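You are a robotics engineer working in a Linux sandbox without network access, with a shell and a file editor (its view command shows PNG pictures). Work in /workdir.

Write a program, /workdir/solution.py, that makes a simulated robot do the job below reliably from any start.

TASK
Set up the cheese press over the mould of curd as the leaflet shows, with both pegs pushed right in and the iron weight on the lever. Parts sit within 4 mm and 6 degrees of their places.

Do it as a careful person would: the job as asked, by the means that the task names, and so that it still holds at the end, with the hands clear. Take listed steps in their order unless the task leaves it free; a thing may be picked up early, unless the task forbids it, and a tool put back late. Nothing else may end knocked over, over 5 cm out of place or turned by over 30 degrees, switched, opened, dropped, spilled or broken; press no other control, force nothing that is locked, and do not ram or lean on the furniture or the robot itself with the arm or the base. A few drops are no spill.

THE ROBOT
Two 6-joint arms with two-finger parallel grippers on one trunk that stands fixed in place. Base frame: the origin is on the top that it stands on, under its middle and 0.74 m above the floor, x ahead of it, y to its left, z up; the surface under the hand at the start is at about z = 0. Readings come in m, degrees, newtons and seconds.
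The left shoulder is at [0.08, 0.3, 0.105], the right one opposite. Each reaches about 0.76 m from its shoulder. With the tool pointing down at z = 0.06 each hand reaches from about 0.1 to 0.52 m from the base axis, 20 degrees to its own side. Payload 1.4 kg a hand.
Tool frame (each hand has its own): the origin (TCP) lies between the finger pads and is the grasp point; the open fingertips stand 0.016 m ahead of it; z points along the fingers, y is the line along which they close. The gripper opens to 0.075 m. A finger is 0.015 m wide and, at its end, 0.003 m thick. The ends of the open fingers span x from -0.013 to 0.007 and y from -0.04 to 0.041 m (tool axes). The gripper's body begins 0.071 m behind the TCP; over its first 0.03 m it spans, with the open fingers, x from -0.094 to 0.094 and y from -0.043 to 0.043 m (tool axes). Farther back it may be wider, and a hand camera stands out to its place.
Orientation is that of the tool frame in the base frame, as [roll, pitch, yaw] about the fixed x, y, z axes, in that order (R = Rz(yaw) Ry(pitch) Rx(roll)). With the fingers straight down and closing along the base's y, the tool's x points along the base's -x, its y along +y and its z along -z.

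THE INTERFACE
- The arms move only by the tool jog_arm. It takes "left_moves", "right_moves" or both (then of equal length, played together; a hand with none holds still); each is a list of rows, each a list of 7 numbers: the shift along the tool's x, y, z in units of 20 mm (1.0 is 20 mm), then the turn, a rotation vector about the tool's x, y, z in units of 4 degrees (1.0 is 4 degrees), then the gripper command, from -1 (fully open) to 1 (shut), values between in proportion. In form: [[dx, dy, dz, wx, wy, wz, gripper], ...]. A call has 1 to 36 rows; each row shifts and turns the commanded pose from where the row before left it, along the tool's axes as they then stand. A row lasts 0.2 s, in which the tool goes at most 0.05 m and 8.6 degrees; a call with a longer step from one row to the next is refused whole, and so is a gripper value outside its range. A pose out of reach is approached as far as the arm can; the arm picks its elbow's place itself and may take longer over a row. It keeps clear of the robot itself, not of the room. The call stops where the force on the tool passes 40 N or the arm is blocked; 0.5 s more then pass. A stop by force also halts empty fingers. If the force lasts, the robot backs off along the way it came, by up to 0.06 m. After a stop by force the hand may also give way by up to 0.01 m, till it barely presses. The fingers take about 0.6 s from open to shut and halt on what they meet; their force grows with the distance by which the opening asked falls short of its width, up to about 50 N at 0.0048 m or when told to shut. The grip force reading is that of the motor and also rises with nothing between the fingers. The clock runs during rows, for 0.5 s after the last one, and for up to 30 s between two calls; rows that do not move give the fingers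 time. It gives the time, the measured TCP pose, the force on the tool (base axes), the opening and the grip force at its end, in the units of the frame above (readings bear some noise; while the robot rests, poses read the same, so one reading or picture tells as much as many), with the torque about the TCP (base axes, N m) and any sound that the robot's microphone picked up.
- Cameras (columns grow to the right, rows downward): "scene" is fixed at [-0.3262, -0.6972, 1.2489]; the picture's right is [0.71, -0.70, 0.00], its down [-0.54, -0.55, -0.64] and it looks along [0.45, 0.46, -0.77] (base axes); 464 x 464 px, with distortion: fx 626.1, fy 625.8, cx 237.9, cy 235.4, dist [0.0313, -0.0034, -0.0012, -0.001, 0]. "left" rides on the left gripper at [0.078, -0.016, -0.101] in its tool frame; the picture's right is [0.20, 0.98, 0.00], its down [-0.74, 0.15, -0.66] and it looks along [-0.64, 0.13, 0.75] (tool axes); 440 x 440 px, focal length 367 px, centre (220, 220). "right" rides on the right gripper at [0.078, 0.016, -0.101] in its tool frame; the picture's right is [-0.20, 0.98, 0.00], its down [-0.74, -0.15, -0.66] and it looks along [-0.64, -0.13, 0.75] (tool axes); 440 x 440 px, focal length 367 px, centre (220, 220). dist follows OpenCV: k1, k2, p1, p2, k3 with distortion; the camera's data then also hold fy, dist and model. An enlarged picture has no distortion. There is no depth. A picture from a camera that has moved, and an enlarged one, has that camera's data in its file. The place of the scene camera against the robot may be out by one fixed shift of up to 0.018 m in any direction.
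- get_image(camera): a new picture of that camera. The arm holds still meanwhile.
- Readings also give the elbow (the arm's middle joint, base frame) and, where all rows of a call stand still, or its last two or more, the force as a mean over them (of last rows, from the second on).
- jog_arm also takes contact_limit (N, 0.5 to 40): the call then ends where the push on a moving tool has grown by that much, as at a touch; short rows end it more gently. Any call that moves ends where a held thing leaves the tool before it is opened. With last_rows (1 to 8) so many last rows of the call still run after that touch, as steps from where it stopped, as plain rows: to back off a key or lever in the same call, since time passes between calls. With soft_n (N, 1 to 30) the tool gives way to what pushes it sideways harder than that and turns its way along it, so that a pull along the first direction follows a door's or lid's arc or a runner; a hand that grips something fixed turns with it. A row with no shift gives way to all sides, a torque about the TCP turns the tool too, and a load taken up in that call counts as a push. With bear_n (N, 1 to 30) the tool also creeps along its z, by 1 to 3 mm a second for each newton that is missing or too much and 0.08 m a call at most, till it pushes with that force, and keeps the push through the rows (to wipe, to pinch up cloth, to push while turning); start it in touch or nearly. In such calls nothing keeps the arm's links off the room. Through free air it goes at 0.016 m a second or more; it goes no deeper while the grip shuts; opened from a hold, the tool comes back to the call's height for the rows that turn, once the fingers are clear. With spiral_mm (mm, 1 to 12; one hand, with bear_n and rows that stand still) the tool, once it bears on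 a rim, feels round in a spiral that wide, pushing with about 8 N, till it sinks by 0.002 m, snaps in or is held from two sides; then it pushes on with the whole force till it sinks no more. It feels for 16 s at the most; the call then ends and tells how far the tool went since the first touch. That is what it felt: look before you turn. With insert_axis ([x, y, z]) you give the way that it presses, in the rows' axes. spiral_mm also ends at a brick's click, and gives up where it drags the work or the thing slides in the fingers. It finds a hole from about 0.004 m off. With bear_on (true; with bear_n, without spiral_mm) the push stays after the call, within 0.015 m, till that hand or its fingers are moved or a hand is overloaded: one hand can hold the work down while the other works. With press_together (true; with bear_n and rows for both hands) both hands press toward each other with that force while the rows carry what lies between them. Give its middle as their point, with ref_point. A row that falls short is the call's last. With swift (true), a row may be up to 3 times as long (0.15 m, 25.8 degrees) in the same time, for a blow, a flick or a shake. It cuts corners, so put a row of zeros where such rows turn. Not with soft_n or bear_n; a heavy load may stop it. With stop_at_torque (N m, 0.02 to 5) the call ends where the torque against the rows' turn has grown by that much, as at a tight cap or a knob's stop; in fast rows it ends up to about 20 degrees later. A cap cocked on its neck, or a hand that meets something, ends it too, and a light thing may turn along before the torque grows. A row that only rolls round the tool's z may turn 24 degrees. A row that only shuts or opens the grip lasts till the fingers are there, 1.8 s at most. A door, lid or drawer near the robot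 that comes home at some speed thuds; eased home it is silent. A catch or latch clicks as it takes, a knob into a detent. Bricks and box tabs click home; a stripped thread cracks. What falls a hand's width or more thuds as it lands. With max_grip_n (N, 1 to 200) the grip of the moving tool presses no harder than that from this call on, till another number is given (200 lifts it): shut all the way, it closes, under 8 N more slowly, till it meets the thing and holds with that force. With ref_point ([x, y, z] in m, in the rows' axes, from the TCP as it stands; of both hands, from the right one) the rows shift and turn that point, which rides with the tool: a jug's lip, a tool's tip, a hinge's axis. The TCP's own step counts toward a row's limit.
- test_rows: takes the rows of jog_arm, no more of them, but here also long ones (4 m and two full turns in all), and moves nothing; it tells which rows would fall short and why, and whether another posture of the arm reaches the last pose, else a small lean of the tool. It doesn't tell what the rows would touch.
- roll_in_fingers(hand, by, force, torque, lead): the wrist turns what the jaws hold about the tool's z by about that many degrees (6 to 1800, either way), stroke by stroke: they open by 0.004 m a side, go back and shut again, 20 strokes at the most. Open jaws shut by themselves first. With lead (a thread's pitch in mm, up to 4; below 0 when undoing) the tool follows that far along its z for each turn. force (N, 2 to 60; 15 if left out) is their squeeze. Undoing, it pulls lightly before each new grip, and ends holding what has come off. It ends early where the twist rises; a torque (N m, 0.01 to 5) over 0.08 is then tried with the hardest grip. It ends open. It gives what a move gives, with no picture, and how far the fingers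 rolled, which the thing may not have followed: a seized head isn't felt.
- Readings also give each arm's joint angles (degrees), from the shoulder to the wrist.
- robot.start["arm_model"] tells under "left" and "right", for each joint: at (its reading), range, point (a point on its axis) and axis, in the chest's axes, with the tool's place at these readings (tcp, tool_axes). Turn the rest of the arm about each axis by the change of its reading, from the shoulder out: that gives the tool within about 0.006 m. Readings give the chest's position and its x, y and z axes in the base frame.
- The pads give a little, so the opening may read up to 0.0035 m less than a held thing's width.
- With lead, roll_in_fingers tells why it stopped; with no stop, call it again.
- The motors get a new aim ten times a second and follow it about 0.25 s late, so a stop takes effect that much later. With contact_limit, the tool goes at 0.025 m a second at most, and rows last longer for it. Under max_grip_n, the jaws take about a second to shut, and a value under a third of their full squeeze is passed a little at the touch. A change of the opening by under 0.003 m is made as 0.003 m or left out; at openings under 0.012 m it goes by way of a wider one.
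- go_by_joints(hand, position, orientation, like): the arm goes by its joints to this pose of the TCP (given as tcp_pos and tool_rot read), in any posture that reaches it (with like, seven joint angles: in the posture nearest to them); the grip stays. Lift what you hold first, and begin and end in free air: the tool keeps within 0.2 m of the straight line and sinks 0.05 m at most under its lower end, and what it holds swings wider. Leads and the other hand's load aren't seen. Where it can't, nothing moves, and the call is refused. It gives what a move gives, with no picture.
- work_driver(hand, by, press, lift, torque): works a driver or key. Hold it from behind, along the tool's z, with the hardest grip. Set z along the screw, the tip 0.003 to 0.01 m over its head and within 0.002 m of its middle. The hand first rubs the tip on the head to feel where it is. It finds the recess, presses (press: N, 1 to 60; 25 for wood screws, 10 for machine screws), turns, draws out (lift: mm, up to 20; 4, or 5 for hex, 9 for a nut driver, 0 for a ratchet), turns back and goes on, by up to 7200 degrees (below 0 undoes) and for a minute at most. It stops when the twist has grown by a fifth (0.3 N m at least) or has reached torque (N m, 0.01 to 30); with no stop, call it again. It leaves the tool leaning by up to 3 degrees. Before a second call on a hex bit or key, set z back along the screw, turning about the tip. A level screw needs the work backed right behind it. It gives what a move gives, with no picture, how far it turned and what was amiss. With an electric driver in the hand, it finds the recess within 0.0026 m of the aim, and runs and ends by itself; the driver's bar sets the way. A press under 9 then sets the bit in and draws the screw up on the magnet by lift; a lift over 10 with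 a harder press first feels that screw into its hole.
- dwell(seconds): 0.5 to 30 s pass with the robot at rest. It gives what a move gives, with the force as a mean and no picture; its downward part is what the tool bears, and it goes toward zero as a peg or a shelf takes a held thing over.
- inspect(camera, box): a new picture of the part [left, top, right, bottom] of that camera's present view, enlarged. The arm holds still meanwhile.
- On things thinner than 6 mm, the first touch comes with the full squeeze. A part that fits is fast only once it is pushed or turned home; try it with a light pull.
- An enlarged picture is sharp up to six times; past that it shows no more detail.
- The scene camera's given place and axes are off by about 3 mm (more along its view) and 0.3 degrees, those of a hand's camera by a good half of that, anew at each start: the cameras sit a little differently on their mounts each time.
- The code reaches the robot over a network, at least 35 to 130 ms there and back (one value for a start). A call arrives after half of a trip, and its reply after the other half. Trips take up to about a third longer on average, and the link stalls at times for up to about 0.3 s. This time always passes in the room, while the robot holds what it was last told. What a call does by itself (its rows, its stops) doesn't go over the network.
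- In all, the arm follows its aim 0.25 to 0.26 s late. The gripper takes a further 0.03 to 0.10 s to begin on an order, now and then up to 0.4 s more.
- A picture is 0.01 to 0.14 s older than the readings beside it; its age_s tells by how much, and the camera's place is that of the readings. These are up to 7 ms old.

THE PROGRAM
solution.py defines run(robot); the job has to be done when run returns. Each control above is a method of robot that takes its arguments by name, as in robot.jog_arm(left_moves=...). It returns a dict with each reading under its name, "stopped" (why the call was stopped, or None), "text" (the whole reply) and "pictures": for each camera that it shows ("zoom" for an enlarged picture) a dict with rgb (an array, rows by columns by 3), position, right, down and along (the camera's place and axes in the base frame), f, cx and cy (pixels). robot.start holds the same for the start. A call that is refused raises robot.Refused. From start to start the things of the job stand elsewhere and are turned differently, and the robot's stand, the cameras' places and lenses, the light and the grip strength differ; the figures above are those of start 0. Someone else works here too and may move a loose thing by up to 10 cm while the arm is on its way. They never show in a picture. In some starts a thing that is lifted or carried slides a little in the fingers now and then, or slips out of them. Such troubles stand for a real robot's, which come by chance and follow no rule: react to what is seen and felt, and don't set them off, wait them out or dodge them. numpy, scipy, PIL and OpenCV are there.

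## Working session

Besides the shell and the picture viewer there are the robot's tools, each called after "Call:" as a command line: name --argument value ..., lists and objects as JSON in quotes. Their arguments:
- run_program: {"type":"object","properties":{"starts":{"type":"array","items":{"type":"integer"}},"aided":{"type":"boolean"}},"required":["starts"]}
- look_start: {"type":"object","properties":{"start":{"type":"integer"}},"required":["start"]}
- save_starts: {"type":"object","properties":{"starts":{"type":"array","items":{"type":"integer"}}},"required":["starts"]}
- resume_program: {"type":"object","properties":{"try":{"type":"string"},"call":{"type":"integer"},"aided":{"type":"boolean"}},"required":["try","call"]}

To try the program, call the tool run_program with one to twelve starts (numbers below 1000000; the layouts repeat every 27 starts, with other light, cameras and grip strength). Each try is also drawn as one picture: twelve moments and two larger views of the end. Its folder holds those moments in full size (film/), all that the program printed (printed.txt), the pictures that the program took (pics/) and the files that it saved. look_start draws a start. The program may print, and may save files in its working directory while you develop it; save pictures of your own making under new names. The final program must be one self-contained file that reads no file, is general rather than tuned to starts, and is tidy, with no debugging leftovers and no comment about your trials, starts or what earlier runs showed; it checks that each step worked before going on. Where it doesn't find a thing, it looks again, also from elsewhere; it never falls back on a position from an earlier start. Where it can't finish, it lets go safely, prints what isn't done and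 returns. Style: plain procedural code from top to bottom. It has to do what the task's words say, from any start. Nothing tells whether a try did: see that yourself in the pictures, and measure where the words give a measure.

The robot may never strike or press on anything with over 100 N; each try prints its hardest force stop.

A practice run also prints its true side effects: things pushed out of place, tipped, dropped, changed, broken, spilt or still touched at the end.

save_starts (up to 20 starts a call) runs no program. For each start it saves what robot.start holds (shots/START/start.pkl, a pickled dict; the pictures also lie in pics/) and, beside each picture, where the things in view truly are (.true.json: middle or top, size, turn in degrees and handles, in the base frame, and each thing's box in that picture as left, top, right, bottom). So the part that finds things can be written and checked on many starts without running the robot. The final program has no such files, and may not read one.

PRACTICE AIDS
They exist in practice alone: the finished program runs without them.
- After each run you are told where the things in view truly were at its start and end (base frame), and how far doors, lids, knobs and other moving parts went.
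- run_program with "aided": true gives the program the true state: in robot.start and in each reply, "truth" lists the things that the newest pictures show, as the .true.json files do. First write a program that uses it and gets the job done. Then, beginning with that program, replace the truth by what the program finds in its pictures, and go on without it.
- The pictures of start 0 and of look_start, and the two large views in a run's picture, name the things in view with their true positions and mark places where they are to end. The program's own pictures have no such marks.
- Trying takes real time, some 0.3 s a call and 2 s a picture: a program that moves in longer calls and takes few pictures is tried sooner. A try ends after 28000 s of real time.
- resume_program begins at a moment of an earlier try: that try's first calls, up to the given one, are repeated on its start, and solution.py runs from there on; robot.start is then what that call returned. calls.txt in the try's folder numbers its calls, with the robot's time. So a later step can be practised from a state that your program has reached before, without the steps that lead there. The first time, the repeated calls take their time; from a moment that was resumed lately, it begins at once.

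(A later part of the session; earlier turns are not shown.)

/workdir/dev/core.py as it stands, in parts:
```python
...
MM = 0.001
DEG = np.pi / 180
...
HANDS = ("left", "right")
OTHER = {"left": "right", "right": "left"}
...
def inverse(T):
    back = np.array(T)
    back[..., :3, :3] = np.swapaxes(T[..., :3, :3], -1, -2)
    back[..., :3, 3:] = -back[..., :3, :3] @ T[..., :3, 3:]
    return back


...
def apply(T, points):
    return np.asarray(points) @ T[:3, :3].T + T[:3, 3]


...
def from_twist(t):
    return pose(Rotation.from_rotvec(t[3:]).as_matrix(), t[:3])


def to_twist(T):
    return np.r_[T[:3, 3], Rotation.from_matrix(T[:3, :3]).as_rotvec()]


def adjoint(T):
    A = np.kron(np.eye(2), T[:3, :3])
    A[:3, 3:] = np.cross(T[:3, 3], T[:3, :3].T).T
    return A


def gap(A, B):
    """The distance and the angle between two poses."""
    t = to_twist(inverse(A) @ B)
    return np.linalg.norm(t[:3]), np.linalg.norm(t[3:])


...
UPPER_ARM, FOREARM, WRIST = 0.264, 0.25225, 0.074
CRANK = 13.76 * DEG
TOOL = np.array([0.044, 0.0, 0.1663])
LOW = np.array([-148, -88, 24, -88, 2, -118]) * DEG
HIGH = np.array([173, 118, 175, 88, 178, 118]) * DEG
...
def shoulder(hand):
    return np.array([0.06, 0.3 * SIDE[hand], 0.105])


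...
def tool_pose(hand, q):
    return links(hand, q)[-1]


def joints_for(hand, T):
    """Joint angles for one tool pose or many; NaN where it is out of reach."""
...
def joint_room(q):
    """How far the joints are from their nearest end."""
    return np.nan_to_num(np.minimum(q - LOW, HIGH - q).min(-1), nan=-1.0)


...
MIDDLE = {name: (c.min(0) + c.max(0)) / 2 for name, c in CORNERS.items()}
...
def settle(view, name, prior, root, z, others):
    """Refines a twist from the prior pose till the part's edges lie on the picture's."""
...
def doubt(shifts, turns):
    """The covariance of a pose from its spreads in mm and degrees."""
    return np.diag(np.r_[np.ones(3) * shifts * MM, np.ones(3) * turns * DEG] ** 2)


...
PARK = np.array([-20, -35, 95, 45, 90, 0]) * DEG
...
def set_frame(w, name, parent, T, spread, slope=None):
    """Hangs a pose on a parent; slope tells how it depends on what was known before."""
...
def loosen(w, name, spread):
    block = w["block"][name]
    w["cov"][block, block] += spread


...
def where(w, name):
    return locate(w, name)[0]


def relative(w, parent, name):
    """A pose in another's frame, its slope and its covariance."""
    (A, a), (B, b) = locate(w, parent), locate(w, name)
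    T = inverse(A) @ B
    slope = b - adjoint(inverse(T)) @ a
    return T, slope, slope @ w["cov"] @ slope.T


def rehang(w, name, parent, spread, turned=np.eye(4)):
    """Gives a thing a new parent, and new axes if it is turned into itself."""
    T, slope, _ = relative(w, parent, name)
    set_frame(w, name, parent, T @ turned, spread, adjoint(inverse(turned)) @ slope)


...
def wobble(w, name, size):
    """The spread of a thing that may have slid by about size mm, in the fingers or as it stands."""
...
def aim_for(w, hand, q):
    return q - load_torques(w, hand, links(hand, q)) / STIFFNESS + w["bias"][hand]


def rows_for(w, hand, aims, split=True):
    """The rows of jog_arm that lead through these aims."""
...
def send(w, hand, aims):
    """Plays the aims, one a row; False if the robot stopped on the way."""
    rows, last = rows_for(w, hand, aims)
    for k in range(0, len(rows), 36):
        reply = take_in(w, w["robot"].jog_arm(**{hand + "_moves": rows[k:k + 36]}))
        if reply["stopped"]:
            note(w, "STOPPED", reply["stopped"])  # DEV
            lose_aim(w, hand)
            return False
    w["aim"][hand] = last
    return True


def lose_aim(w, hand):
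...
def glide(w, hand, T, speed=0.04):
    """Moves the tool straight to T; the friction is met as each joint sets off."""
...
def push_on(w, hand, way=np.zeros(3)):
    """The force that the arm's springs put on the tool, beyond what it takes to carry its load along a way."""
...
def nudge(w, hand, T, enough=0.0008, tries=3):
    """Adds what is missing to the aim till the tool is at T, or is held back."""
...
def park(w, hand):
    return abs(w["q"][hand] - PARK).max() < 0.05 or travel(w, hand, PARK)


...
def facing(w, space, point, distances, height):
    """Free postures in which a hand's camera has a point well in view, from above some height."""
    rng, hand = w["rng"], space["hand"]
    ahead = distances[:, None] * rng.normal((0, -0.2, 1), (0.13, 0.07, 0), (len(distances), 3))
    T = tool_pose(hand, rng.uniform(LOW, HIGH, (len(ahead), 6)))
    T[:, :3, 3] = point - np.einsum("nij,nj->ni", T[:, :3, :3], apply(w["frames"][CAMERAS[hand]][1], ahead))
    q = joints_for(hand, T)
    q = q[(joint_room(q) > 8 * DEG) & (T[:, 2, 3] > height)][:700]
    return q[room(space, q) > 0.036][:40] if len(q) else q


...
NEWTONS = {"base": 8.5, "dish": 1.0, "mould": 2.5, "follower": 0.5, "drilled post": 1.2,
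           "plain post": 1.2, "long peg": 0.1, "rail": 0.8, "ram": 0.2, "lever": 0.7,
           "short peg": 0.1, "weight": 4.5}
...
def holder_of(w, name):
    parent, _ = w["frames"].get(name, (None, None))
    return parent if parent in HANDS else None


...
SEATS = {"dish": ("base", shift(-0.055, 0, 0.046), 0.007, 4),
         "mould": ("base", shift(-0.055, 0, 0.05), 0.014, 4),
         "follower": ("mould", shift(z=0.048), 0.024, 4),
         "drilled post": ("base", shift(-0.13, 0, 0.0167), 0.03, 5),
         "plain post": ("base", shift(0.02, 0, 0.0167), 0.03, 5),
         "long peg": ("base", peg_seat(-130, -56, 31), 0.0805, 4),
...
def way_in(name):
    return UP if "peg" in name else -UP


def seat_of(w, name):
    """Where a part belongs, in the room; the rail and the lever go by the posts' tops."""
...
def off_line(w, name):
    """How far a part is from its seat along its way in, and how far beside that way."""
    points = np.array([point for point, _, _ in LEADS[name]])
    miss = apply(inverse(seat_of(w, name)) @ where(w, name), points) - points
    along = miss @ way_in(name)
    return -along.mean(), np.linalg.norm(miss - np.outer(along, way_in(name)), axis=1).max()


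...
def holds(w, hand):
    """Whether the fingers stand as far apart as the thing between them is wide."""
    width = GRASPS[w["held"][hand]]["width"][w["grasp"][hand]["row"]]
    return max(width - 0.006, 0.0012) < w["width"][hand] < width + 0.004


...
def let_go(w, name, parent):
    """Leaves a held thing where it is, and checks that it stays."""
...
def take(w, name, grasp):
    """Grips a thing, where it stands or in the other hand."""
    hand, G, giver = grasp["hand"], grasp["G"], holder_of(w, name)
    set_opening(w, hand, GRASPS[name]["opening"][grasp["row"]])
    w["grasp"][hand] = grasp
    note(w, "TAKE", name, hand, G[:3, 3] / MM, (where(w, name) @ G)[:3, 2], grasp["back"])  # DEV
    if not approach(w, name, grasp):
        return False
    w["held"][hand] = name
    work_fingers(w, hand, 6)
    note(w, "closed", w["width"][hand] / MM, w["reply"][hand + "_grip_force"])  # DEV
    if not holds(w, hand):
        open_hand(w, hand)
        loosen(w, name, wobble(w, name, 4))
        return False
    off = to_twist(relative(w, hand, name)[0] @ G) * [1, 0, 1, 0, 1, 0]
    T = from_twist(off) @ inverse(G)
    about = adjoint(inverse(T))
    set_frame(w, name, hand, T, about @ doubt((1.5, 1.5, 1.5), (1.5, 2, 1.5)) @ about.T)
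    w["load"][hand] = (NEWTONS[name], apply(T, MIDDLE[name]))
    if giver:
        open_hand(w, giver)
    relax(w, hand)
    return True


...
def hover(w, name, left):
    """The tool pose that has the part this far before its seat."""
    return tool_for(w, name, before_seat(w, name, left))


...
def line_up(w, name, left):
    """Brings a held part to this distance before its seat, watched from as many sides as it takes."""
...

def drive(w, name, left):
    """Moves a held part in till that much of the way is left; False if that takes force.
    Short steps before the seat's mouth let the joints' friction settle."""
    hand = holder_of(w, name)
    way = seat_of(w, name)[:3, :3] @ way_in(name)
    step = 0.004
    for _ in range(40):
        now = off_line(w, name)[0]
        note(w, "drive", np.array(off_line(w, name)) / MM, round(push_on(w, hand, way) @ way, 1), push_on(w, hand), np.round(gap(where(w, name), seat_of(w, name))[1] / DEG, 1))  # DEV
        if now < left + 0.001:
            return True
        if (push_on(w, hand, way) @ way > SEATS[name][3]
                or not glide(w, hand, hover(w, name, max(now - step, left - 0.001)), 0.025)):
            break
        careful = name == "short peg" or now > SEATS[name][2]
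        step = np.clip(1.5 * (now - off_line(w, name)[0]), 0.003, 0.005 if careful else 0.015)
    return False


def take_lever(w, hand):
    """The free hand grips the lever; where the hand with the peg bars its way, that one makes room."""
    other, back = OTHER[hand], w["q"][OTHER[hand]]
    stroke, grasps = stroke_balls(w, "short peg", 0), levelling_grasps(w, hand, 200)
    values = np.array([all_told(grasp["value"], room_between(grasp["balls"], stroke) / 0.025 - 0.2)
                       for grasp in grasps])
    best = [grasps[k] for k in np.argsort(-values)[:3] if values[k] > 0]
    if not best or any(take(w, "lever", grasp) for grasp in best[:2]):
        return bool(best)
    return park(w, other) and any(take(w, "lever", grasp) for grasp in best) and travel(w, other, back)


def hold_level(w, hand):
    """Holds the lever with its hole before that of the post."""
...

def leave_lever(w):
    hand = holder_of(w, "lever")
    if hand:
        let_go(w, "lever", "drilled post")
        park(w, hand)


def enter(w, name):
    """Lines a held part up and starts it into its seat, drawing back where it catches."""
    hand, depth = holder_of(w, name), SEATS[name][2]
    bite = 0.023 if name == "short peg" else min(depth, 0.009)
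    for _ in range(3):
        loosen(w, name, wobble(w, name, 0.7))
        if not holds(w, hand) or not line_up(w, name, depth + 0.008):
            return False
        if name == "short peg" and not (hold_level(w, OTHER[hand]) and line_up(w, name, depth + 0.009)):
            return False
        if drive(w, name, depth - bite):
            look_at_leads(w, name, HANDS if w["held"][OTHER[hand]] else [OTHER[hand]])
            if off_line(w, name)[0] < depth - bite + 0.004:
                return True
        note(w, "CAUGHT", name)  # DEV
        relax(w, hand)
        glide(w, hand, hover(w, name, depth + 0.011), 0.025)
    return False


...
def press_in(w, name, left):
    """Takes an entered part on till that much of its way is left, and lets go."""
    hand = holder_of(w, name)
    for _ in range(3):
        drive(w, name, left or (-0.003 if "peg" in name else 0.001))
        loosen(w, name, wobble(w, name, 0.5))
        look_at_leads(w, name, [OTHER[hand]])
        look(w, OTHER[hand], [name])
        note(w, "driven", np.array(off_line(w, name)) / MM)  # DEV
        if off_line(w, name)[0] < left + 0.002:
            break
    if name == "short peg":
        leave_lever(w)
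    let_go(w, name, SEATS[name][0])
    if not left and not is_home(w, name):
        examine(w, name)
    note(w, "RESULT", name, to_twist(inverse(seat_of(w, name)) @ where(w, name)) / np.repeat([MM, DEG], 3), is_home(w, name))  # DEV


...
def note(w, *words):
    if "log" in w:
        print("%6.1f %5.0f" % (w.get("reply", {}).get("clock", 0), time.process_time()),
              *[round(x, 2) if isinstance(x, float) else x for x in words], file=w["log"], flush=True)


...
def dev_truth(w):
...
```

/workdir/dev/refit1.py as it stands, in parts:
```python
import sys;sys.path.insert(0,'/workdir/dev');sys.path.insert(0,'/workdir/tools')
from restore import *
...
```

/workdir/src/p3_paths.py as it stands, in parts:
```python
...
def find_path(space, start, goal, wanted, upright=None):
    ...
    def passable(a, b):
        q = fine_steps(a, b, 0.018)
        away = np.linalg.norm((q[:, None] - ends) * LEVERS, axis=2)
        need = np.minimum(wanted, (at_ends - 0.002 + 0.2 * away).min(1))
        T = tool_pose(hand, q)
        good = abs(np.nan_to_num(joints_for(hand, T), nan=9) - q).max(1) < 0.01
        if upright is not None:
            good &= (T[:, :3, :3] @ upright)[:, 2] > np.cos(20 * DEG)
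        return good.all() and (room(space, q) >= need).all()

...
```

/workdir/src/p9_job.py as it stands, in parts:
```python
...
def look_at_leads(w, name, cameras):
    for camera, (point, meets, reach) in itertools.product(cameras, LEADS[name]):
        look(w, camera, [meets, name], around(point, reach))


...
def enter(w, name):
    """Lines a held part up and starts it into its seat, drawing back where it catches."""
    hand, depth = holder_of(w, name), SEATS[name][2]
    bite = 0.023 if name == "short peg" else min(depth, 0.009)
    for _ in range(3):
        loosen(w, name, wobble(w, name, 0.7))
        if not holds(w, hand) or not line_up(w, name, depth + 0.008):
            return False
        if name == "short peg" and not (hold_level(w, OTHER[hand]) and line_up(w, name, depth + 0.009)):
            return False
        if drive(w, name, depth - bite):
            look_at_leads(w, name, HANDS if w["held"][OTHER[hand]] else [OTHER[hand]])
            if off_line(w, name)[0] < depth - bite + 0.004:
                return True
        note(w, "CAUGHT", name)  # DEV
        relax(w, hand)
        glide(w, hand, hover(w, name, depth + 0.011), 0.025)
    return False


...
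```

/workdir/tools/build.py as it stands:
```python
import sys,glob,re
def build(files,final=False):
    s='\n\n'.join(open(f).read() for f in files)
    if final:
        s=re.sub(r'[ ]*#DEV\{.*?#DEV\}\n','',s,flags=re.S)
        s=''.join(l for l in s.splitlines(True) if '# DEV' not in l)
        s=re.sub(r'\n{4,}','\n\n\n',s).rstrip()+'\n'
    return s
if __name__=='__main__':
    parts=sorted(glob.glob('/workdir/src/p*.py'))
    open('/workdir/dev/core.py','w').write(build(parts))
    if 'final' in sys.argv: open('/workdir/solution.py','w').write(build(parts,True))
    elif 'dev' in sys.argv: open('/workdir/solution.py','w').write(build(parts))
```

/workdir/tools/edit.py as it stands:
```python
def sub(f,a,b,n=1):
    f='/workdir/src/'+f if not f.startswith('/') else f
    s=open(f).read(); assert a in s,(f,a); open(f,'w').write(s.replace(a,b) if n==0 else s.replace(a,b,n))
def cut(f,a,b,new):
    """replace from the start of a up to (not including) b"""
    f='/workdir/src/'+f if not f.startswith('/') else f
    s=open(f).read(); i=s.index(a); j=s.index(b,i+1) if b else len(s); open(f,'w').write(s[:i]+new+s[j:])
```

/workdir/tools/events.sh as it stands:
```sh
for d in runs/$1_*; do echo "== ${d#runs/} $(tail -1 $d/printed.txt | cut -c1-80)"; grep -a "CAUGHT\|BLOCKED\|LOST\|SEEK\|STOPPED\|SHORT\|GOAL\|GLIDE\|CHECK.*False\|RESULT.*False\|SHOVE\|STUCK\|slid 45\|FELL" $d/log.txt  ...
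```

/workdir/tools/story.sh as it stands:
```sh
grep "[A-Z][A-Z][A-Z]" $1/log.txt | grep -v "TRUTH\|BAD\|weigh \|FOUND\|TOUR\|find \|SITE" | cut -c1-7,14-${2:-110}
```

```bash
cd /workdir && cat src/pz_dev.py | sed -n 1,160p; ls runs/028_start39; sed -n 1,5p runs/028_start39/calls.txt | cut -c1-300
```

```text
#DEV{
import sys, time, pickle, os
sys.path.insert(0, "/workdir/dev")
np.set_printoptions(precision=1, suppress=True, linewidth=170)


def note(w, *words):
    if "log" in w:
        print("%6.1f %5.0f" % (w.get("reply", {}).get("clock", 0), time.process_time()),
              *[round(x, 2) if isinstance(x, float) else x for x in words], file=w["log"], flush=True)


def dev_reply(w, reply):
    if reply.get("clock", 0) > 2900:
        raise RuntimeError("dev time cap")
    if "log" in w:
        for t in reply.get("truth") or []:
            w["truth"][t["name"]] = t


def dev_fit(w, view, name, fit):
    if "log" not in w or fit is None:
        return
    bad = fit["worth"] < GOOD_FIT
    note(w, "   fit%s" % (" BAD" if bad else ""), w["calls"], view["camera"], name, "q%.2f s%.1f n%d" % (fit["quality"], fit["surprise"], fit["length"]), "slid %d" % fit["slid"] if fit["slid"] else "")
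    pickle.dump({"call": w["calls"], "name": name, "camera": view["camera"], "f": view["f"], "centre": view["centre"], "pose": fit["pose"],
                 "quality": fit["quality"], "spread": relative(w, CAMERAS[view["camera"]], name)[2],
                 "w": {k: w[k] for k in ("frames", "q", "width", "errors", "load", "held")}}, w["fits"])
    w["fits"].flush()
    view.setdefault("raw", np.clip(view["rgb"], 0, 255).astype(np.uint8)[..., ::-1])
    img = view.setdefault("drawn", view["raw"].copy())
    uv = pixels(view, apply(fit["pose"] @ inverse(fit["about"]), fit["marks"]["X"]))
    for (u, v), m in zip(uv, fit["match"]):
        if 0 <= u < view["size"] - 1 and 0 <= v < view["size"] - 1:
            img[int(round(v)), int(round(u))] = (0, 255, 0) if m > 0.4 else (255, 0, 255)
    os.makedirs("fits", exist_ok=True)
    cv2.imwrite("fits/%04d.png" % w["calls"], img)


def true_world(w):
    import truth
    P = truth.true_poses(list(w["truth"].values()), fixtures=False)
    return P


def dev_truth(w):
    if "cheese press base" not in w["truth"] or "base" not in w["frames"]:
        return
    P = true_world(w)
    B, b = inverse(P["base"]), inverse(where(w, "base"))
    note(w, "TRUTH base", P["base"][:3, 3] / MM, w["truth"]["cheese press base"]["yaw"], "believed", where(w, "base")[:3, 3] / MM)
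    import truth
    for t in w["truth"].values():
        n = truth.NAMES.get(t["name"])
        if n in SEATS and n in w["frames"] and w["frames"][n][0] != "room":
            note(w, "TRUTH", n, apply(B, t["centre"]) / MM, t["yaw"], t["tilt"], t["foot_top_z"], "believed", apply(b @ where(w, n), MIDDLE[n]) / MM)


def dev_error(w, name):
    if not w.get("truth"):
        return ""
    P = dev_poses(w)
    A = where(w, name)
    out = []
    for other in (POSTS if name in POSTS else [name]):
        if other in P:
            S = spin(2, np.array([0, np.pi])) if name in ("peg block", "rack", "cradle") else np.eye(4)[None] if name == "leaflet" else symmetries(name)
            S = spin(2, np.arange(36) * 10 * DEG) if name in POSTS and abs(A[2, 2]) < 0.5 else S
            out.append((np.linalg.norm(apply(A, MIDDLE[name]) - apply(P[other], MIDDLE[name])), min(gap(A @ s, P[other])[1] for s in S), other == name))
    if not out:
        return "?"
    far, turn, same = min(out)
    return "%s %.0fmm %.0fd%s" % ("ok" if far < 0.045 and turn < 15 * DEG else "WRONG", far / MM, turn / DEG, "" if same else " other")


def dev_weigh(w, view, name, fit, worth, support, tint, share):
    note(w, "   weigh", getattr(w["robot"], "w", {}).get("calls"), view["camera"], name, "%.2f = q%.2f e%.2f t%.2f n%d" % (worth, fit["quality"], support, tint, 100 * share), dev_error(w, name), "s%.1f" % fit["surprise"])


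def dev_record(w, view, name):
    if "weighs" in w:
        T, _, spread = relative(w, CAMERAS[view["camera"]], name)
        small = {k: w[k] for k in ("frames", "q", "width", "errors", "load", "held", "block", "truth")}
        pickle.dump({"call": w["robot"].w["calls"], "name": name, "camera": view["camera"], "f": view["f"], "centre": view["centre"],
                     "table": (view["tones"] - view["tints"])[0, 0], "w": small, "spread": spread}, w["weighs"])
        w["weighs"].flush()


class Counting:
    def __init__(self, w):
        self.w, self.robot = w, w["robot"]

    def __getattr__(self, key):
        if key not in ("start", "Refused", "w"):
            self.w["calls"] += 1
        return getattr(self.robot, key)


def dev_begin(w):
    import truth
    w["robot"], w["fits"] = Counting(w), open("fits.pkl", "wb")
    w["weighs"] = open("weighs.pkl", "wb")
    w["log"], w["truth"], w["calls"] = open("log.txt", "w"), {}, 0
    for t in w["robot"].start.get("truth") or []:
        w["truth"][t["name"]] = t


def dev_poses(w):
    import truth
    P = truth.true_poses(list(w["truth"].values()))
    if "peg block" in P:
        c = P["peg block"][:3, 3] - [-.111, .12, 0]
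        P.setdefault("ram", shift(c[0], c[1], .004))
        P.setdefault("long peg", P["peg block"] @ shift(-.03, -.0448, .03) @ spin(0, -np.pi / 2))
        P.setdefault("short peg", P["peg block"] @ shift(.03, -.0448, .03) @ spin(0, -np.pi / 2))
    return P


def dev_place(w):
    P = dev_poses(w)
    for n, T in P.items():
        about = adjoint(pose(T[:3, :3].T))
        set_frame(w, n, "room", T, about @ doubt((3, 3, 0.7), (0.2, 0.2, 2)) @ about.T)


def dev_found(w):
    for name in SEARCH_ORDER:
        note(w, "FOUND", name, "%.2f" % w["faith"].get(name, 0), dev_error(w, name) if name in w["frames"] else "MISSING")
    return os.path.exists("/workdir/dev/DETECT_ONLY")


def dev_drop(w, hand, aims):
    name = w["held"][hand]
    if not name or not os.path.exists("/workdir/dev/DROP") or name in w.setdefault("dropped", []):
        return False
    w["dropped"].append(name)
    words = open("/workdir/dev/DROP").read().split()
    rng = np.random.default_rng(int(abs(w["robot"].start["left_tcp_pos"][0]) * 1e4) + len(w["dropped"]) + int(words[0][-1]))
    if rng.uniform() > float(words[0]) or name.split()[-1] in words[1:]:
        return False
    k = max(int(len(aims) * rng.uniform(0.1, 0.8)), 1)
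    send(w, hand, aims[:k])
    rows, _ = rows_for(w, hand, aims[k:k + 2])
    note(w, "INJECTED DROP", name, apply(where(w, name), MIDDLE[name]) / MM)
    take_in(w, w["robot"].jog_arm(**{hand + "_moves": [r[:6] + [-1] for r in rows] + [[0] * 6 + [-1]] * 3 + [[0] * 6 + [1]] * 5}))
    w["aim"][hand] = _
    snap(w, "scene")
    import truth
    note(w, "FELL", name, [(t["centre"], t["tilt"], t["foot_top_z"]) for t in w["truth"].values() if truth.NAMES.get(t["name"]) == name])
    return True


def dev_end(w):
    snap(w, "scene")
    dev_truth(w)
#DEV}
calls.txt
film
film.png
fits
fits.pkl
log.txt
pics
printed.txt
solution.py
weighs.pkl
1 16.8 s jog_arm
2 21.2 s jog_arm
3 21.2 s test_rows
4 24.8 s jog_arm
5 24.9 s test_rows
```

```bash
cd /workdir && cat > /tmp/e1.py <<'EOF'
import sys
sys.path.insert(0,'/workdir/tools')
from edit import sub,cut
sub('p1_geometry.py','''    """How far the joints are from their nearest end."""
    return np.nan_to_num(np.minimum(q - LOW, HIGH - q).min(-1), nan=-1.0)
''','''    """How far the joints are from their nearest end, and the wrist from standing over the shoulder."""
    out = np.sin(np.cumsum(q[..., 1:4], -1) - [0, CRANK, 0]) @ [UPPER_ARM, FOREARM, WRIST]
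    return np.nan_to_num(np.minimum(np.minimum(q - LOW, HIGH - q).min(-1), 4 * (out - 0.025)), nan=-1.0)
''')
sub('p3_paths.py','''        good = abs(np.nan_to_num(joints_for(hand, T), nan=9) - q).max(1) < 0.01
''','''        good = (abs(np.nan_to_num(joints_for(hand, T), nan=9) - q).max(1) < 0.01) | (away[:, 0] < 0.05)
''')
sub('p6_motion.py','''    q = q[(joint_room(q) > 8 * DEG) & (T[:, 2, 3] > height)][:700]
''','''    q = q[(joint_room(q) > 8 * DEG) & (np.sin(q[:, 4]) > 0.3) & (T[:, 2, 3] > height)][:700]
''')
sub('p6_motion.py','''    w["aim"][hand] = last
    return True
''','''    w["aim"][hand] = last
    dev_sent(w, hand, before, aims)  # DEV
    return True
''')
sub('p6_motion.py','''    rows, last = rows_for(w, hand, aims)
    for k in range(0, len(rows), 36):''','''    rows, last = rows_for(w, hand, aims)
    before = w["q"][hand], w["aim"][hand]  # DEV
    for k in range(0, len(rows), 36):''')
sub('pz_dev.py','''def true_world(w):''','''def dev_sent(w, hand, before, aims):
    if "log" in w:
        stack = [f.name for f in __import__("traceback").extract_stack()][-7:-2]
        pickle.dump({"hand": hand, "q0": before[0], "aim0": before[1], "q": w["q"][hand], "aim": w["aim"][hand], "aims": np.array(aims)[-4:],
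                     "bias": w["bias"][hand], "plain": aim_for(w, hand, w["q"][hand]) - w["bias"][hand], "held": w["held"][hand],
                     "stack": stack, "clock": w["reply"]["clock"], "force": w["reply"][hand + "_ft_force"]}, w["sent"])
        w["sent"].flush()


def true_world(w):''')
sub('pz_dev.py','''    w["weighs"] = open("weighs.pkl", "wb")
''','''    w["weighs"], w["sent"] = open("weighs.pkl", "wb"), open("sent.pkl", "wb")
''')
sub('p9_job.py','''    off = to_twist(relative(w, hand, name)[0] @ G) * [1, 0, 1, 0, 1, 0]
    T = from_twist(off) @ inverse(G)
    about = adjoint(inverse(T))
    set_frame(w, name, hand, T, about @ doubt((1.5, 1.5, 1.5), (1.5, 2, 1.5)) @ about.T)
    w["load"][hand] = (NEWTONS[name], apply(T, MIDDLE[name]))
''','''    if name == "lever" and name in w["done"]:
        rehang(w, name, hand, doubt(0.3, 0.1))
    else:
        T = from_twist(to_twist(relative(w, hand, name)[0] @ G) * [1, 0, 1, 0, 1, 0]) @ inverse(G)
        about = adjoint(inverse(T))
        set_frame(w, name, hand, T, about @ doubt((1.5, 1.5, 1.5), (1.5, 2, 1.5)) @ about.T)
    w["load"][hand] = (NEWTONS[name], apply(inverse(G), MIDDLE[name]))
''')
cut('p9_job.py','def drive(w, name, left):','def take_lever(w, hand):','''def drive(w, name, left, harder=0.0):
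    """Moves a held part in till that much of the way is left; False if that takes force.
    Short steps before the seat's mouth let the joints' friction settle."""
    hand, (depth, limit) = holder_of(w, name), SEATS[name][2:]
    way = seat_of(w, name)[:3, :3] @ way_in(name)
    step = 0.004
    for count in range(40):
        now, aside = off_line(w, name)
        note(w, "drive", np.array(off_line(w, name)) / MM, round(push_on(w, hand, way) @ way, 1), push_on(w, hand), np.round(gap(where(w, name), seat_of(w, name))[1] / DEG, 1))  # DEV
        if now < left + 0.001:
            return True
        if push_on(w, hand, way) @ way > limit + harder:
            break
        if now > depth and aside > 0.0018 and count < 7:
            nudge(w, hand, hover(w, name, now - 0.0005), tries=1)
            continue
        if not glide(w, hand, hover(w, name, max(now - step, left - 0.001)), 0.025):
            break
        careful = name == "short peg" or now > depth
        step = np.clip(1.5 * (now - off_line(w, name)[0]), 0.003, 0.005 if careful else 0.015)
    return False


''')
sub('p9_job.py','''def leave_lever(w):
    hand = holder_of(w, "lever")
    if hand:
        let_go(w, "lever", "drilled post")
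        park(w, hand)


def enter(w, name):
    """Lines a held part up and starts it into its seat, drawing back where it catches."""
    hand, depth = holder_of(w, name), SEATS[name][2]
    bite = 0.023 if name == "short peg" else min(depth, 0.009)
    for _ in range(3):
        loosen(w, name, wobble(w, name, 0.7))
        if not holds(w, hand) or not line_up(w, name, depth + 0.008):
            return False
        if name == "short peg" and not (hold_level(w, OTHER[hand]) and line_up(w, name, depth + 0.009)):
            return False
        if drive(w, name, depth - bite):
''','''def leave_lever(w, hand):
    if w["held"][hand]:
        let_go(w, "lever", "drilled post")
    park(w, hand)


def pin_lever(w, hand):
    """Puts the short peg's point into the lever's hole; the lever is then let go, so that the point can centre it."""
    if not (hold_level(w, hand) and line_up(w, "short peg", SEATS["short peg"][2] + 0.009)):
        return False
    drive(w, "short peg", 0.021)
    if off_line(w, "short peg")[0] < 0.0275:
        let_go(w, "lever", "drilled post")
    return True


def enter(w, name):
    """Lines a held part up and starts it into its seat, drawing back where it catches."""
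    hand, depth = holder_of(w, name), SEATS[name][2]
    bite = 0.023 if name == "short peg" else min(depth, 0.009)
    for _ in range(3):
        loosen(w, name, wobble(w, name, 0.7))
        if not holds(w, hand) or not line_up(w, name, depth + 0.008):
            return False
        if name == "short peg" and not pin_lever(w, OTHER[hand]):
            return False
        if drive(w, name, depth - bite):
''')
sub('p9_job.py','''    for _ in range(3):
        drive(w, name, left or (-0.003 if "peg" in name else 0.001))
''','''    for harder in (0, 0.6, 1.2):
        drive(w, name, left or (-0.003 if "peg" in name else 0.001), harder)
''')
sub('p9_job.py','''    if name == "short peg":
        leave_lever(w)
    let_go(w, name, SEATS[name][0])''','''    if name == "short peg":
        leave_lever(w, OTHER[hand])
    let_go(w, name, SEATS[name][0])''')
sub('p9_job.py','''    if name == "short peg":
        leave_lever(w)
    dev_truth(w)  # DEV''','''    if name == "short peg":
        leave_lever(w, OTHER[hand])
    dev_truth(w)  # DEV''')
EOF
python3 /tmp/e1.py && python3 tools/build.py dev && python3 tools/lint.py solution.py; export OMP_NUM_THREADS=1; python3 - <<'EOF'
import sys; sys.path.insert(0,'/workdir/dev')
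from core import *
rng=np.random.default_rng(0)
q=rng.uniform(LOW,HIGH,(5,6))
T=tool_pose('left',q)
c=T[:,:3,3]-T[:,:3,:3]@TOOL-shoulder('left')
out = np.sin(np.cumsum(q[..., 1:4], -1) - [0, CRANK, 0]) @ [UPPER_ARM, FOREARM, WRIST]
print(np.hypot(c[:,0],c[:,1])*1000,(out+0.02)*1000, joint_room(q)/DEG, joint_room(PARK)/DEG)
EOF
```

```text
unused local dev_record T
unused: ['dev_place', 'run']
[265.  294.8  86.1  28.7  28.2] [-265.   294.8  -86.1   28.7   28.2] [-71.    0.6 -30.   -3.7  -3.8] 17.702148522227105
```

```bash
cd /workdir && cat > /tmp/e2.py <<'EOF'
import sys
sys.path.insert(0,'/workdir/tools')
from edit import sub,cut
sub('p9_job.py','''            look_at_leads(w, name, HANDS if w["held"][OTHER[hand]] else [OTHER[hand]])
''','''            look_at_leads(w, name, HANDS if name == "short peg" else [OTHER[hand]])
''')
EOF
python3 /tmp/e2.py && python3 tools/build.py dev; df -h /workdir | tail -1
```

```text
/dev/vda        252G   13G   69G  16% /
```

Call:
run_program --starts '[34,14,15,17,18,21]' --aided true

```text
start 34: the program ran to its end; ended at 1812 s after 1289 calls; force stops 0; side effects: none; picture: runs/029_start34/film.png
truly, at the start (base frame, m): cheese press base middle [0.244, -0.109, 0.027], turned -6.0 degrees; whey dish middle [0.201, 0.087, 0.009], turned -159.0 degrees; cheese mould middle [0.332, 0.196, 0.036], turned -97.0 degrees; round follower middle [0.262, 0.328, 0.019], turned -98.0 degrees; drilled post middle [0.173, -0.124, 0.061], turned 43.0 degrees; plain post middle [0.555, -0.17, 0.119], turned 38.0 degrees; guide rail middle [0.289, -0.506, 0.008], turned 21.0 degrees; square ram middle [0.458, -0.45, 0.047], turned -90.0 degrees; press lever middle [0.488, -0.05, 0.038], turned -90.0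 degrees; iron weight middle [0.228, 0.43, 0.017], turned -59.0 degrees; long peg middle [0.332, -0.3, 0.03], turned -90.0 degrees; short peg middle [0.311, -0.36, 0.031], turned -90.0 degrees; leaflet middle [0.634, 0.14, 0.133], turned -90.0 degrees
truly, at the end (base frame, m): cheese press base middle [0.261, -0.031, 0.027], turned 8.0 degrees; whey dish middle [0.207, -0.037, 0.055], turned -29.0 degrees; cheese mould middle [0.208, -0.038, 0.086], turned -158.0 degrees; round follower middle [0.207, -0.037, 0.117], turned 149.0 degrees; drilled post middle [0.133, -0.047, 0.137], turned 8.0 degrees; plain post middle [0.281, -0.028, 0.136], turned 8.0 degrees; guide rail middle [0.207, -0.037, 0.174], turned 8.0 degrees; square ram middle [0.206, -0.037, 0.179], turned 7.0 degrees; press lever middle [0.264, -0.03, 0.239], turned 8.0 degrees
The press is set up.

start 14: the program ran to its end; ended at 834 s after 669 calls; force stops 0; side effects: none; picture: runs/029_start14/film.png
truly, at the start (base frame, m): cheese press base middle [0.314, -0.283, 0.027], turned -92.0 degrees; whey dish middle [0.057, -0.121, 0.009], turned -12.0 degrees; cheese mould middle [0.332, 0.012, 0.036], turned 143.0 degrees; round follower middle [0.169, 0.009, 0.019], turned -2.0 degrees; drilled post middle [0.171, -0.232, 0.119], turned -134.0 degrees; plain post middle [0.554, -0.494, 0.119], turned 62.0 degrees; guide rail middle [0.245, -0.657, 0.008], turned -27.0 degrees; square ram middle [0.408, -0.65, 0.047], turned -90.0 degrees; press lever middle [0.438, -0.25, 0.038], turned -90.0 degrees; iron weight middle [0.374, 0.138, 0.017], turned -69.0 degrees; long peg middle [0.282, -0.5, 0.03], turned -90.0 degrees; short peg middle [0.261, -0.56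, 0.031], turned -90.0 degrees; leaflet middle [0.595, -0.038, 0.133], turned -87.0 degrees
truly, at the end (base frame, m): cheese press base middle [0.314, -0.283, 0.027], turned -92.0 degrees; whey dish middle [0.317, -0.228, 0.055], turned 30.0 degrees; cheese mould middle [0.316, -0.229, 0.086], turned 131.0 degrees; round follower middle [0.217, -0.031, 0.019], turned 3.0 degrees; drilled post middle [0.171, -0.232, 0.119], turned -134.0 degrees; plain post middle [0.554, -0.494, 0.119], turned 62.0 degrees; guide rail middle [0.245, -0.657, 0.008], turned -27.0 degrees; square ram middle [0.408, -0.65, 0.047], turned -90.0 degrees; press lever middle [0.438, -0.25, 0.038], turned -90.0 degrees; iron weight middle [0.374, 0.138, 0.017], turned -69.0 degrees; long peg middle [0.282, -0.5, 0.03], turned -90.0 degrees; short peg middle [0.261, -0.56, 0.031], turned -90.0 degrees
Not done: follower, drilled post, plain post, long peg, rail, ram, lever, short peg, weight

start 15: the program ran to its end; ended at 1737 s after 1296 calls; force stops 0; side effects: none; picture: runs/029_start15/film.png
truly, at the start (base frame, m): cheese press base middle [0.372, -0.218, 0.027], turned -90.0 degrees; whey dish middle [0.122, -0.104, 0.009], turned -63.0 degrees; cheese mould middle [0.408, 0.018, 0.036], turned 12.0 degrees; round follower middle [0.209, 0.123, 0.019], turned 116.0 degrees; drilled post middle [0.198, -0.378, 0.119], turned 170.0 degrees; plain post middle [0.544, -0.517, 0.119], turned -27.0 degrees; guide rail middle [0.289, -0.688, 0.008], turned 42.0 degrees; square ram middle [0.458, -0.65, 0.047], turned -90.0 degrees; press lever middle [0.488, -0.25, 0.038], turned -90.0 degrees; iron weight middle [0.44, 0.155, 0.017], turned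 155.0 degrees; long peg middle [0.332, -0.5, 0.03], turned -90.0 degrees; short peg middle [0.311, -0.56, 0.031], turned -90.0 degrees; leaflet middle [0.646, 0.043, 0.133], turned -84.0 degrees
truly, at the end (base frame, m): cheese press base middle [0.372, -0.218, 0.027], turned -90.0 degrees; whey dish middle [0.371, -0.163, 0.055], turned -148.0 degrees; cheese mould middle [0.372, -0.162, 0.086], turned -1.0 degrees; round follower middle [0.373, -0.162, 0.117], turned 41.0 degrees; drilled post middle [0.372, -0.089, 0.137], turned -90.0 degrees; plain post middle [0.372, -0.238, 0.136], turned 90.0 degrees; guide rail middle [0.372, -0.164, 0.174], turned 90.0 degrees; square ram middle [0.372, -0.164, 0.179], turned -90.0 degrees; press lever middle [0.373, -0.222, 0.239], turned -90.0 degrees; iron weight middle [0.372, -0.361, 0.257], turned 96.0 degrees; long peg middle [0.345, -0.088, 0.031], turned -90.0 degrees; short peg middle [0.366, -0.09, 0.234], turned -90.0 degrees
The press is set up.

start 17: the program ran to its end; ended at 1404 s after 1104 calls; force stops 0; side effects: none; picture: runs/029_start17/film.png
truly, at the start (base frame, m): cheese press base middle [0.277, 0.104, 0.027], turned -1.0 degrees; whey dish middle [0.317, 0.318, 0.009], turned 38.0 degrees; cheese mould middle [0.456, 0.525, 0.036], turned 162.0 degrees; round follower middle [0.226, 0.476, 0.019], turned -90.0 degrees; drilled post middle [0.179, 0.002, 0.119], turned -83.0 degrees; plain post middle [0.175, -0.131, 0.119], turned -20.0 degrees; guide rail middle [0.273, -0.343, 0.008], turned -40.0 degrees; square ram middle [0.458, -0.25, 0.047], turned -90.0 degrees; press lever middle [0.488, 0.15, 0.038], turned -90.0 degrees; iron weight middle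 [0.334, 0.607, 0.017], turned -113.0 degrees; long peg middle [0.332, -0.1, 0.03], turned -90.0 degrees; short peg middle [0.311, -0.16, 0.031], turned -90.0 degrees; leaflet middle [0.645, 0.377, 0.133], turned -84.0 degrees
truly, at the end (base frame, m): cheese press base middle [0.277, 0.104, 0.027], turned -1.0 degrees; whey dish middle [0.222, 0.106, 0.055], turned -130.0 degrees; cheese mould middle [0.222, 0.106, 0.086], turned 79.0 degrees; round follower middle [0.222, 0.107, 0.117], turned 175.0 degrees; drilled post middle [0.148, 0.108, 0.137], turned -1.0 degrees; plain post middle [0.298, 0.104, 0.136], turned -1.0 degrees; guide rail middle [0.223, 0.106, 0.174], turned 179.0 degrees; square ram middle [0.222, 0.106, 0.179], turned -1.0 degrees; press lever middle [0.28, 0.105, 0.239], turned -1.0 degrees; iron weight middle [0.419, 0.102, 0.257], turned -83.0 degrees; long peg middle [0.147, 0.08, 0.031], turned -1.0 degrees; short peg middle [0.148, 0.101, 0.234], turned 0.0 degrees; leaflet middle [0.645, 0.377, 0.133], turned -84.0 degrees
The press is set up.

start 18: the program ran to its end; ended at 1718 s after 1210 calls; force stops 0; side effects: none; picture: runs/029_start18/film.png
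truly, at the start (base frame, m): cheese press base middle [0.372, -0.057, 0.027], turned -92.0 degrees; whey dish middle [0.162, -0.013, 0.009], turned -31.0 degrees; cheese mould middle [0.321, 0.2, 0.036], turned -39.0 degrees; round follower middle [0.175, 0.22, 0.019], turned -4.0 degrees; drilled post middle [0.634, -0.323, 0.119], turned 4.0 degrees; plain post middle [0.656, -0.228, 0.119], turned -65.0 degrees; guide rail middle [0.249, -0.554, 0.008], turned -168.0 degrees; square ram middle [0.458, -0.45, 0.047], turned -90.0 degrees; press lever middle [0.488, -0.05, 0.038], turned -90.0 degrees; iron weight middle [0.331, 0.419, 0.017], turned -176.0 degrees; long peg middle [0.332, -0.3, 0.03], turned -90.0 degrees; leaflet middle [0.664, 0.238, 0.133], turned -88.0 degrees
truly, at the end (base frame, m): cheese press base middle [0.372, -0.057, 0.027], turned -92.0 degrees; whey dish middle [0.374, 0.0, 0.055], turned 36.0 degrees; cheese mould middle [0.374, -0.001, 0.086], turned -67.0 degrees; round follower middle [0.374, -0.001, 0.117], turned -71.0 degrees; drilled post middle [0.377, 0.073, 0.137], turned 88.0 degrees; plain post middle [0.372, -0.077, 0.136], turned -92.0 degrees; guide rail middle [0.374, -0.002, 0.174], turned -92.0 degrees; square ram middle [0.375, -0.002, 0.179], turned -93.0 degrees; press lever middle [0.373, -0.06, 0.239], turned -92.0 degrees; iron weight middle [0.368, -0.199, 0.257], turned 14.0 degrees; long peg middle [0.35, 0.075, 0.031], turned -92.0 degrees; short peg middle [0.37, 0.072, 0.234], turned 88.0 degrees
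The press is set up.

start 21: the program ran to its end; ended at 1513 s after 1096 calls; force stops 0; side effects: none; picture: runs/029_start21/film.png
truly, at the start (base frame, m): cheese press base middle [0.317, -0.071, 0.027], turned 87.0 degrees; whey dish middle [0.206, 0.261, 0.009], turned 171.0 degrees; cheese mould middle [0.448, 0.195, 0.036], turned -45.0 degrees; round follower middle [0.344, 0.423, 0.019], turned 156.0 degrees; drilled post middle [0.171, -0.467, 0.119], turned -13.0 degrees; plain post middle [0.125, -0.2, 0.119], turned -175.0 degrees; guide rail middle [0.314, -0.55, 0.008], turned -163.0 degrees; square ram middle [0.458, -0.45, 0.047], turned -90.0 degrees; press lever middle [0.556, -0.159, 0.026], turned 83.0 degrees; iron weight middle [0.434, 0.307, 0.017], turned 158.0 degrees; long peg middle [0.332, -0.3, 0.03], turned -90.0 degrees; short peg middle [0.311, -0.36, 0.031], turned -90.0 degrees; leaflet middle [0.641, 0.238, 0.133], turned -94.0 degrees
truly, at the end (base frame, m): cheese press base middle [0.243, 0.044, 0.027], turned 47.0 degrees; whey dish middle [0.204, 0.003, 0.055], turned 170.0 degrees; cheese mould middle [0.205, 0.005, 0.086], turned -96.0 degrees; round follower middle [0.204, 0.005, 0.117], turned 95.0 degrees; drilled post middle [0.155, -0.05, 0.137], turned -133.0 degrees; plain post middle [0.257, 0.059, 0.136], turned -133.0 degrees; guide rail middle [0.206, 0.004, 0.174], turned -133.0 degrees; square ram middle [0.206, 0.004, 0.179], turned -44.0 degrees; press lever middle [0.245, 0.047, 0.239], turned 47.0 degrees; iron weight middle [0.34, 0.149, 0.257], turned 128.0 degrees; short peg middle [0.16, -0.054, 0.234], turned -41.0 degrees
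The press is set up.
```

```bash
cd /workdir; sh tools/events.sh 029 70 20; sh tools/story.sh runs/029_start14 130 | tail -60
```

```text
== 029_start14 Not done: follower, drilled post, plain post, long peg, rail, ram, lever, short 
 380.6 SEEK follower;
== 029_start15 The press is set up.
1471.3 CAUGHT short peg;1490.0 CAUGHT short peg;1548.7 RESULT short peg [ 0.6 0.2 -7.7 0.9 0.5 0.2] False;
== 029_start17 The press is set up.
 322.8 RESULT mould [-4.4 -4.5 0.2 0. 0. -0.3] False;1273.7 STOPPED stopped in row 11 (left hand): the held thing lef;1273.7 LOST weight;1279.4 SEEK weight;
== 029_start18 The press is set up.
 408.0 BLOCKED True 5.99; 541.1 fit 440 left plain post q0.72 s2.2 n480 slid 45;1127.3 BLOCKED True 4.73;
== 029_start21 The press is set up.

== 029_start34 The press is set up.
 624.2 STOPPED stopped in row 36 (right hand): the held thing le; 624.2 LOST drilled post; 630.0 SEEK drilled post; 649.0 fit 483 right lever q0.80 s0.3 n639 slid 45; 655.1 SHOVE drilled post left [ 263.7 -220.4 23.6] [ 325.1 -2; 716.6 SHOVE drilled post right [ 529.8 -271.4 28.3] [ 535.7 -;1156.0 RESULT long peg [ -1.1 1.1 -48.6 1.1 0.2 -0. ] Fal;1422.8 fit 992 right lever q0.65 s1.3 n1107 slid 45;
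 364.1 RESULT mould [ 0.6  0.3  0.2 -0.1 -0.1  0.1] True
 364.1 ROUTE follower 1.95 0 0
 364.1 TAKE follower right [-2.6 -4.5 32.6] [ 0.1  0.3 -0.9] 0
 380.6 SEEK follower
 391.9 ROUTE follower 0.53 0 0
 391.9 TAKE follower right [-1.1 -4.  33.4] [ 0.1 -0.  -1. ] 0
 420.1 ROUTE follower 0.55 0 0
 420.1 TAKE follower right [-1.1 -4.  33.4] [ 0.1 -0.  -1. ] 0
 438.7 ROUTE follower 0.57 0 0
 438.7 TAKE follower right [-1.1 -4.  33.4] [ 0.1 -0.  -1. ] 0
 456.6 ROUTE follower 0.57 0 0
 456.6 TAKE follower right [-1.1 -4.  33.4] [ 0.1 -0.  -1. ] 0
 477.9 ROUTE follower 0.59 0 0
 477.9 TAKE follower right [-1.1 -4.  33.4] [ 0.1 -0.  -1. ] 0
 495.1 ROUTE follower 0.63 0 0
 495.1 TAKE follower right [-1.1 -4.  33.4] [ 0.1 -0.  -1. ] 0
 511.6 ROUTE follower 0.65 0 0
 511.6 TAKE follower right [-1.1 -4.  33.4] [ 0.1 -0.  -1. ] 0
 528.5 ROUTE follower 0.69 0 0
 528.5 TAKE follower right [-1.1 -4.  33.4] [ 0.1 -0.  -1. ] 0
 544.9 ROUTE follower 0.71 0 0
 544.9 TAKE follower right [-1.1 -4.  33.4] [ 0.1 -0.  -1. ] 0
 566.3 ROUTE follower 0.73 0 0
 566.3 TAKE follower right [-1.1 -4.  33.4] [ 0.1 -0.  -1. ] 0
 583.0 ROUTE follower 0.73 0 0
 583.0 TAKE follower right [-1.1 -4.  33.4] [ 0.1 -0.  -1. ] 0
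 599.2 ROUTE follower 0.75 0 0
 599.2 TAKE follower right [-1.1 -4.  33.4] [ 0.1 -0.  -1. ] 0
 616.4 ROUTE follower 0.76 0 0
 616.4 TAKE follower right [-1.1 -4.  33.4] [ 0.1 -0.  -1. ] 0
 635.4 ROUTE follower 0.77 0 0
 635.4 TAKE follower right [-1.1 -4.  33.4] [ 0.1 -0.  -1. ] 0
 652.8 ROUTE follower 0.76 0 0
 652.8 TAKE follower right [-1.1 -4.  33.4] [ 0.1 -0.  -1. ] 0
 671.6 ROUTE follower 0.77 0 0
 671.6 TAKE follower right [-1.1 -4.  33.4] [ 0.1 -0.  -1. ] 0
 692.7 ROUTE follower 0.73 0 0
 692.7 TAKE follower right [-0.  -4.2 33.4] [ 0.1  0.  -1. ] 0
 714.5 ROUTE follower 0.69 0 0
 714.5 TAKE follower right [-0.  -4.2 33.4] [ 0.1  0.  -1. ] 0
 732.4 ROUTE follower 0.69 0 0
 732.4 TAKE follower right [-0.  -4.2 33.4] [ 0.1 -0.  -1. ] 0
 750.1 ROUTE follower 0.68 0 0
 750.1 TAKE follower right [-0.  -4.2 33.4] [ 0.1 -0.  -1. ] 0
 767.5 ROUTE follower 0.68 0 0
 767.5 TAKE follower right [-0.  -4.2 33.4] [ 0.1 -0.  -1. ] 0
 788.3 ROUTE follower 0.74 0 0
 788.3 TAKE follower right [-1.1 -4.  33.4] [ 0.1 -0.  -1. ] 0
 806.5 ROUTE follower 0.75 0 0
 806.5 TAKE follower right [-0.  -4.2 33.4] [ 0.1 -0.  -1. ] 0
 824.0 EXAMINE mould [0.3 0.7] 1.43
 828.7 EXAMINE mould [0.3 0.7] 0.36
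 828.7 EXAMINE mould [0.3 0.7] 0.36
 828.7 EXAMINE mould [0.3 0.7] 0.36
 828.7 EXAMINE dish [0.1 1. ] 0.35
 828.7 EXAMINE dish [0.1 1. ] 0.35
 828.7 EXAMINE dish [0.1 1. ] 0.35
 828.7 EXAMINE dish [0.1 1. ] 0.35
 828.7 CHECK dish [-0.   1.   0.1 -0.2  0.1  0.4] True
 828.7 CHECK mould [ 0.7  0.1  0.3 -0.2  0.1 -0. ] True
```

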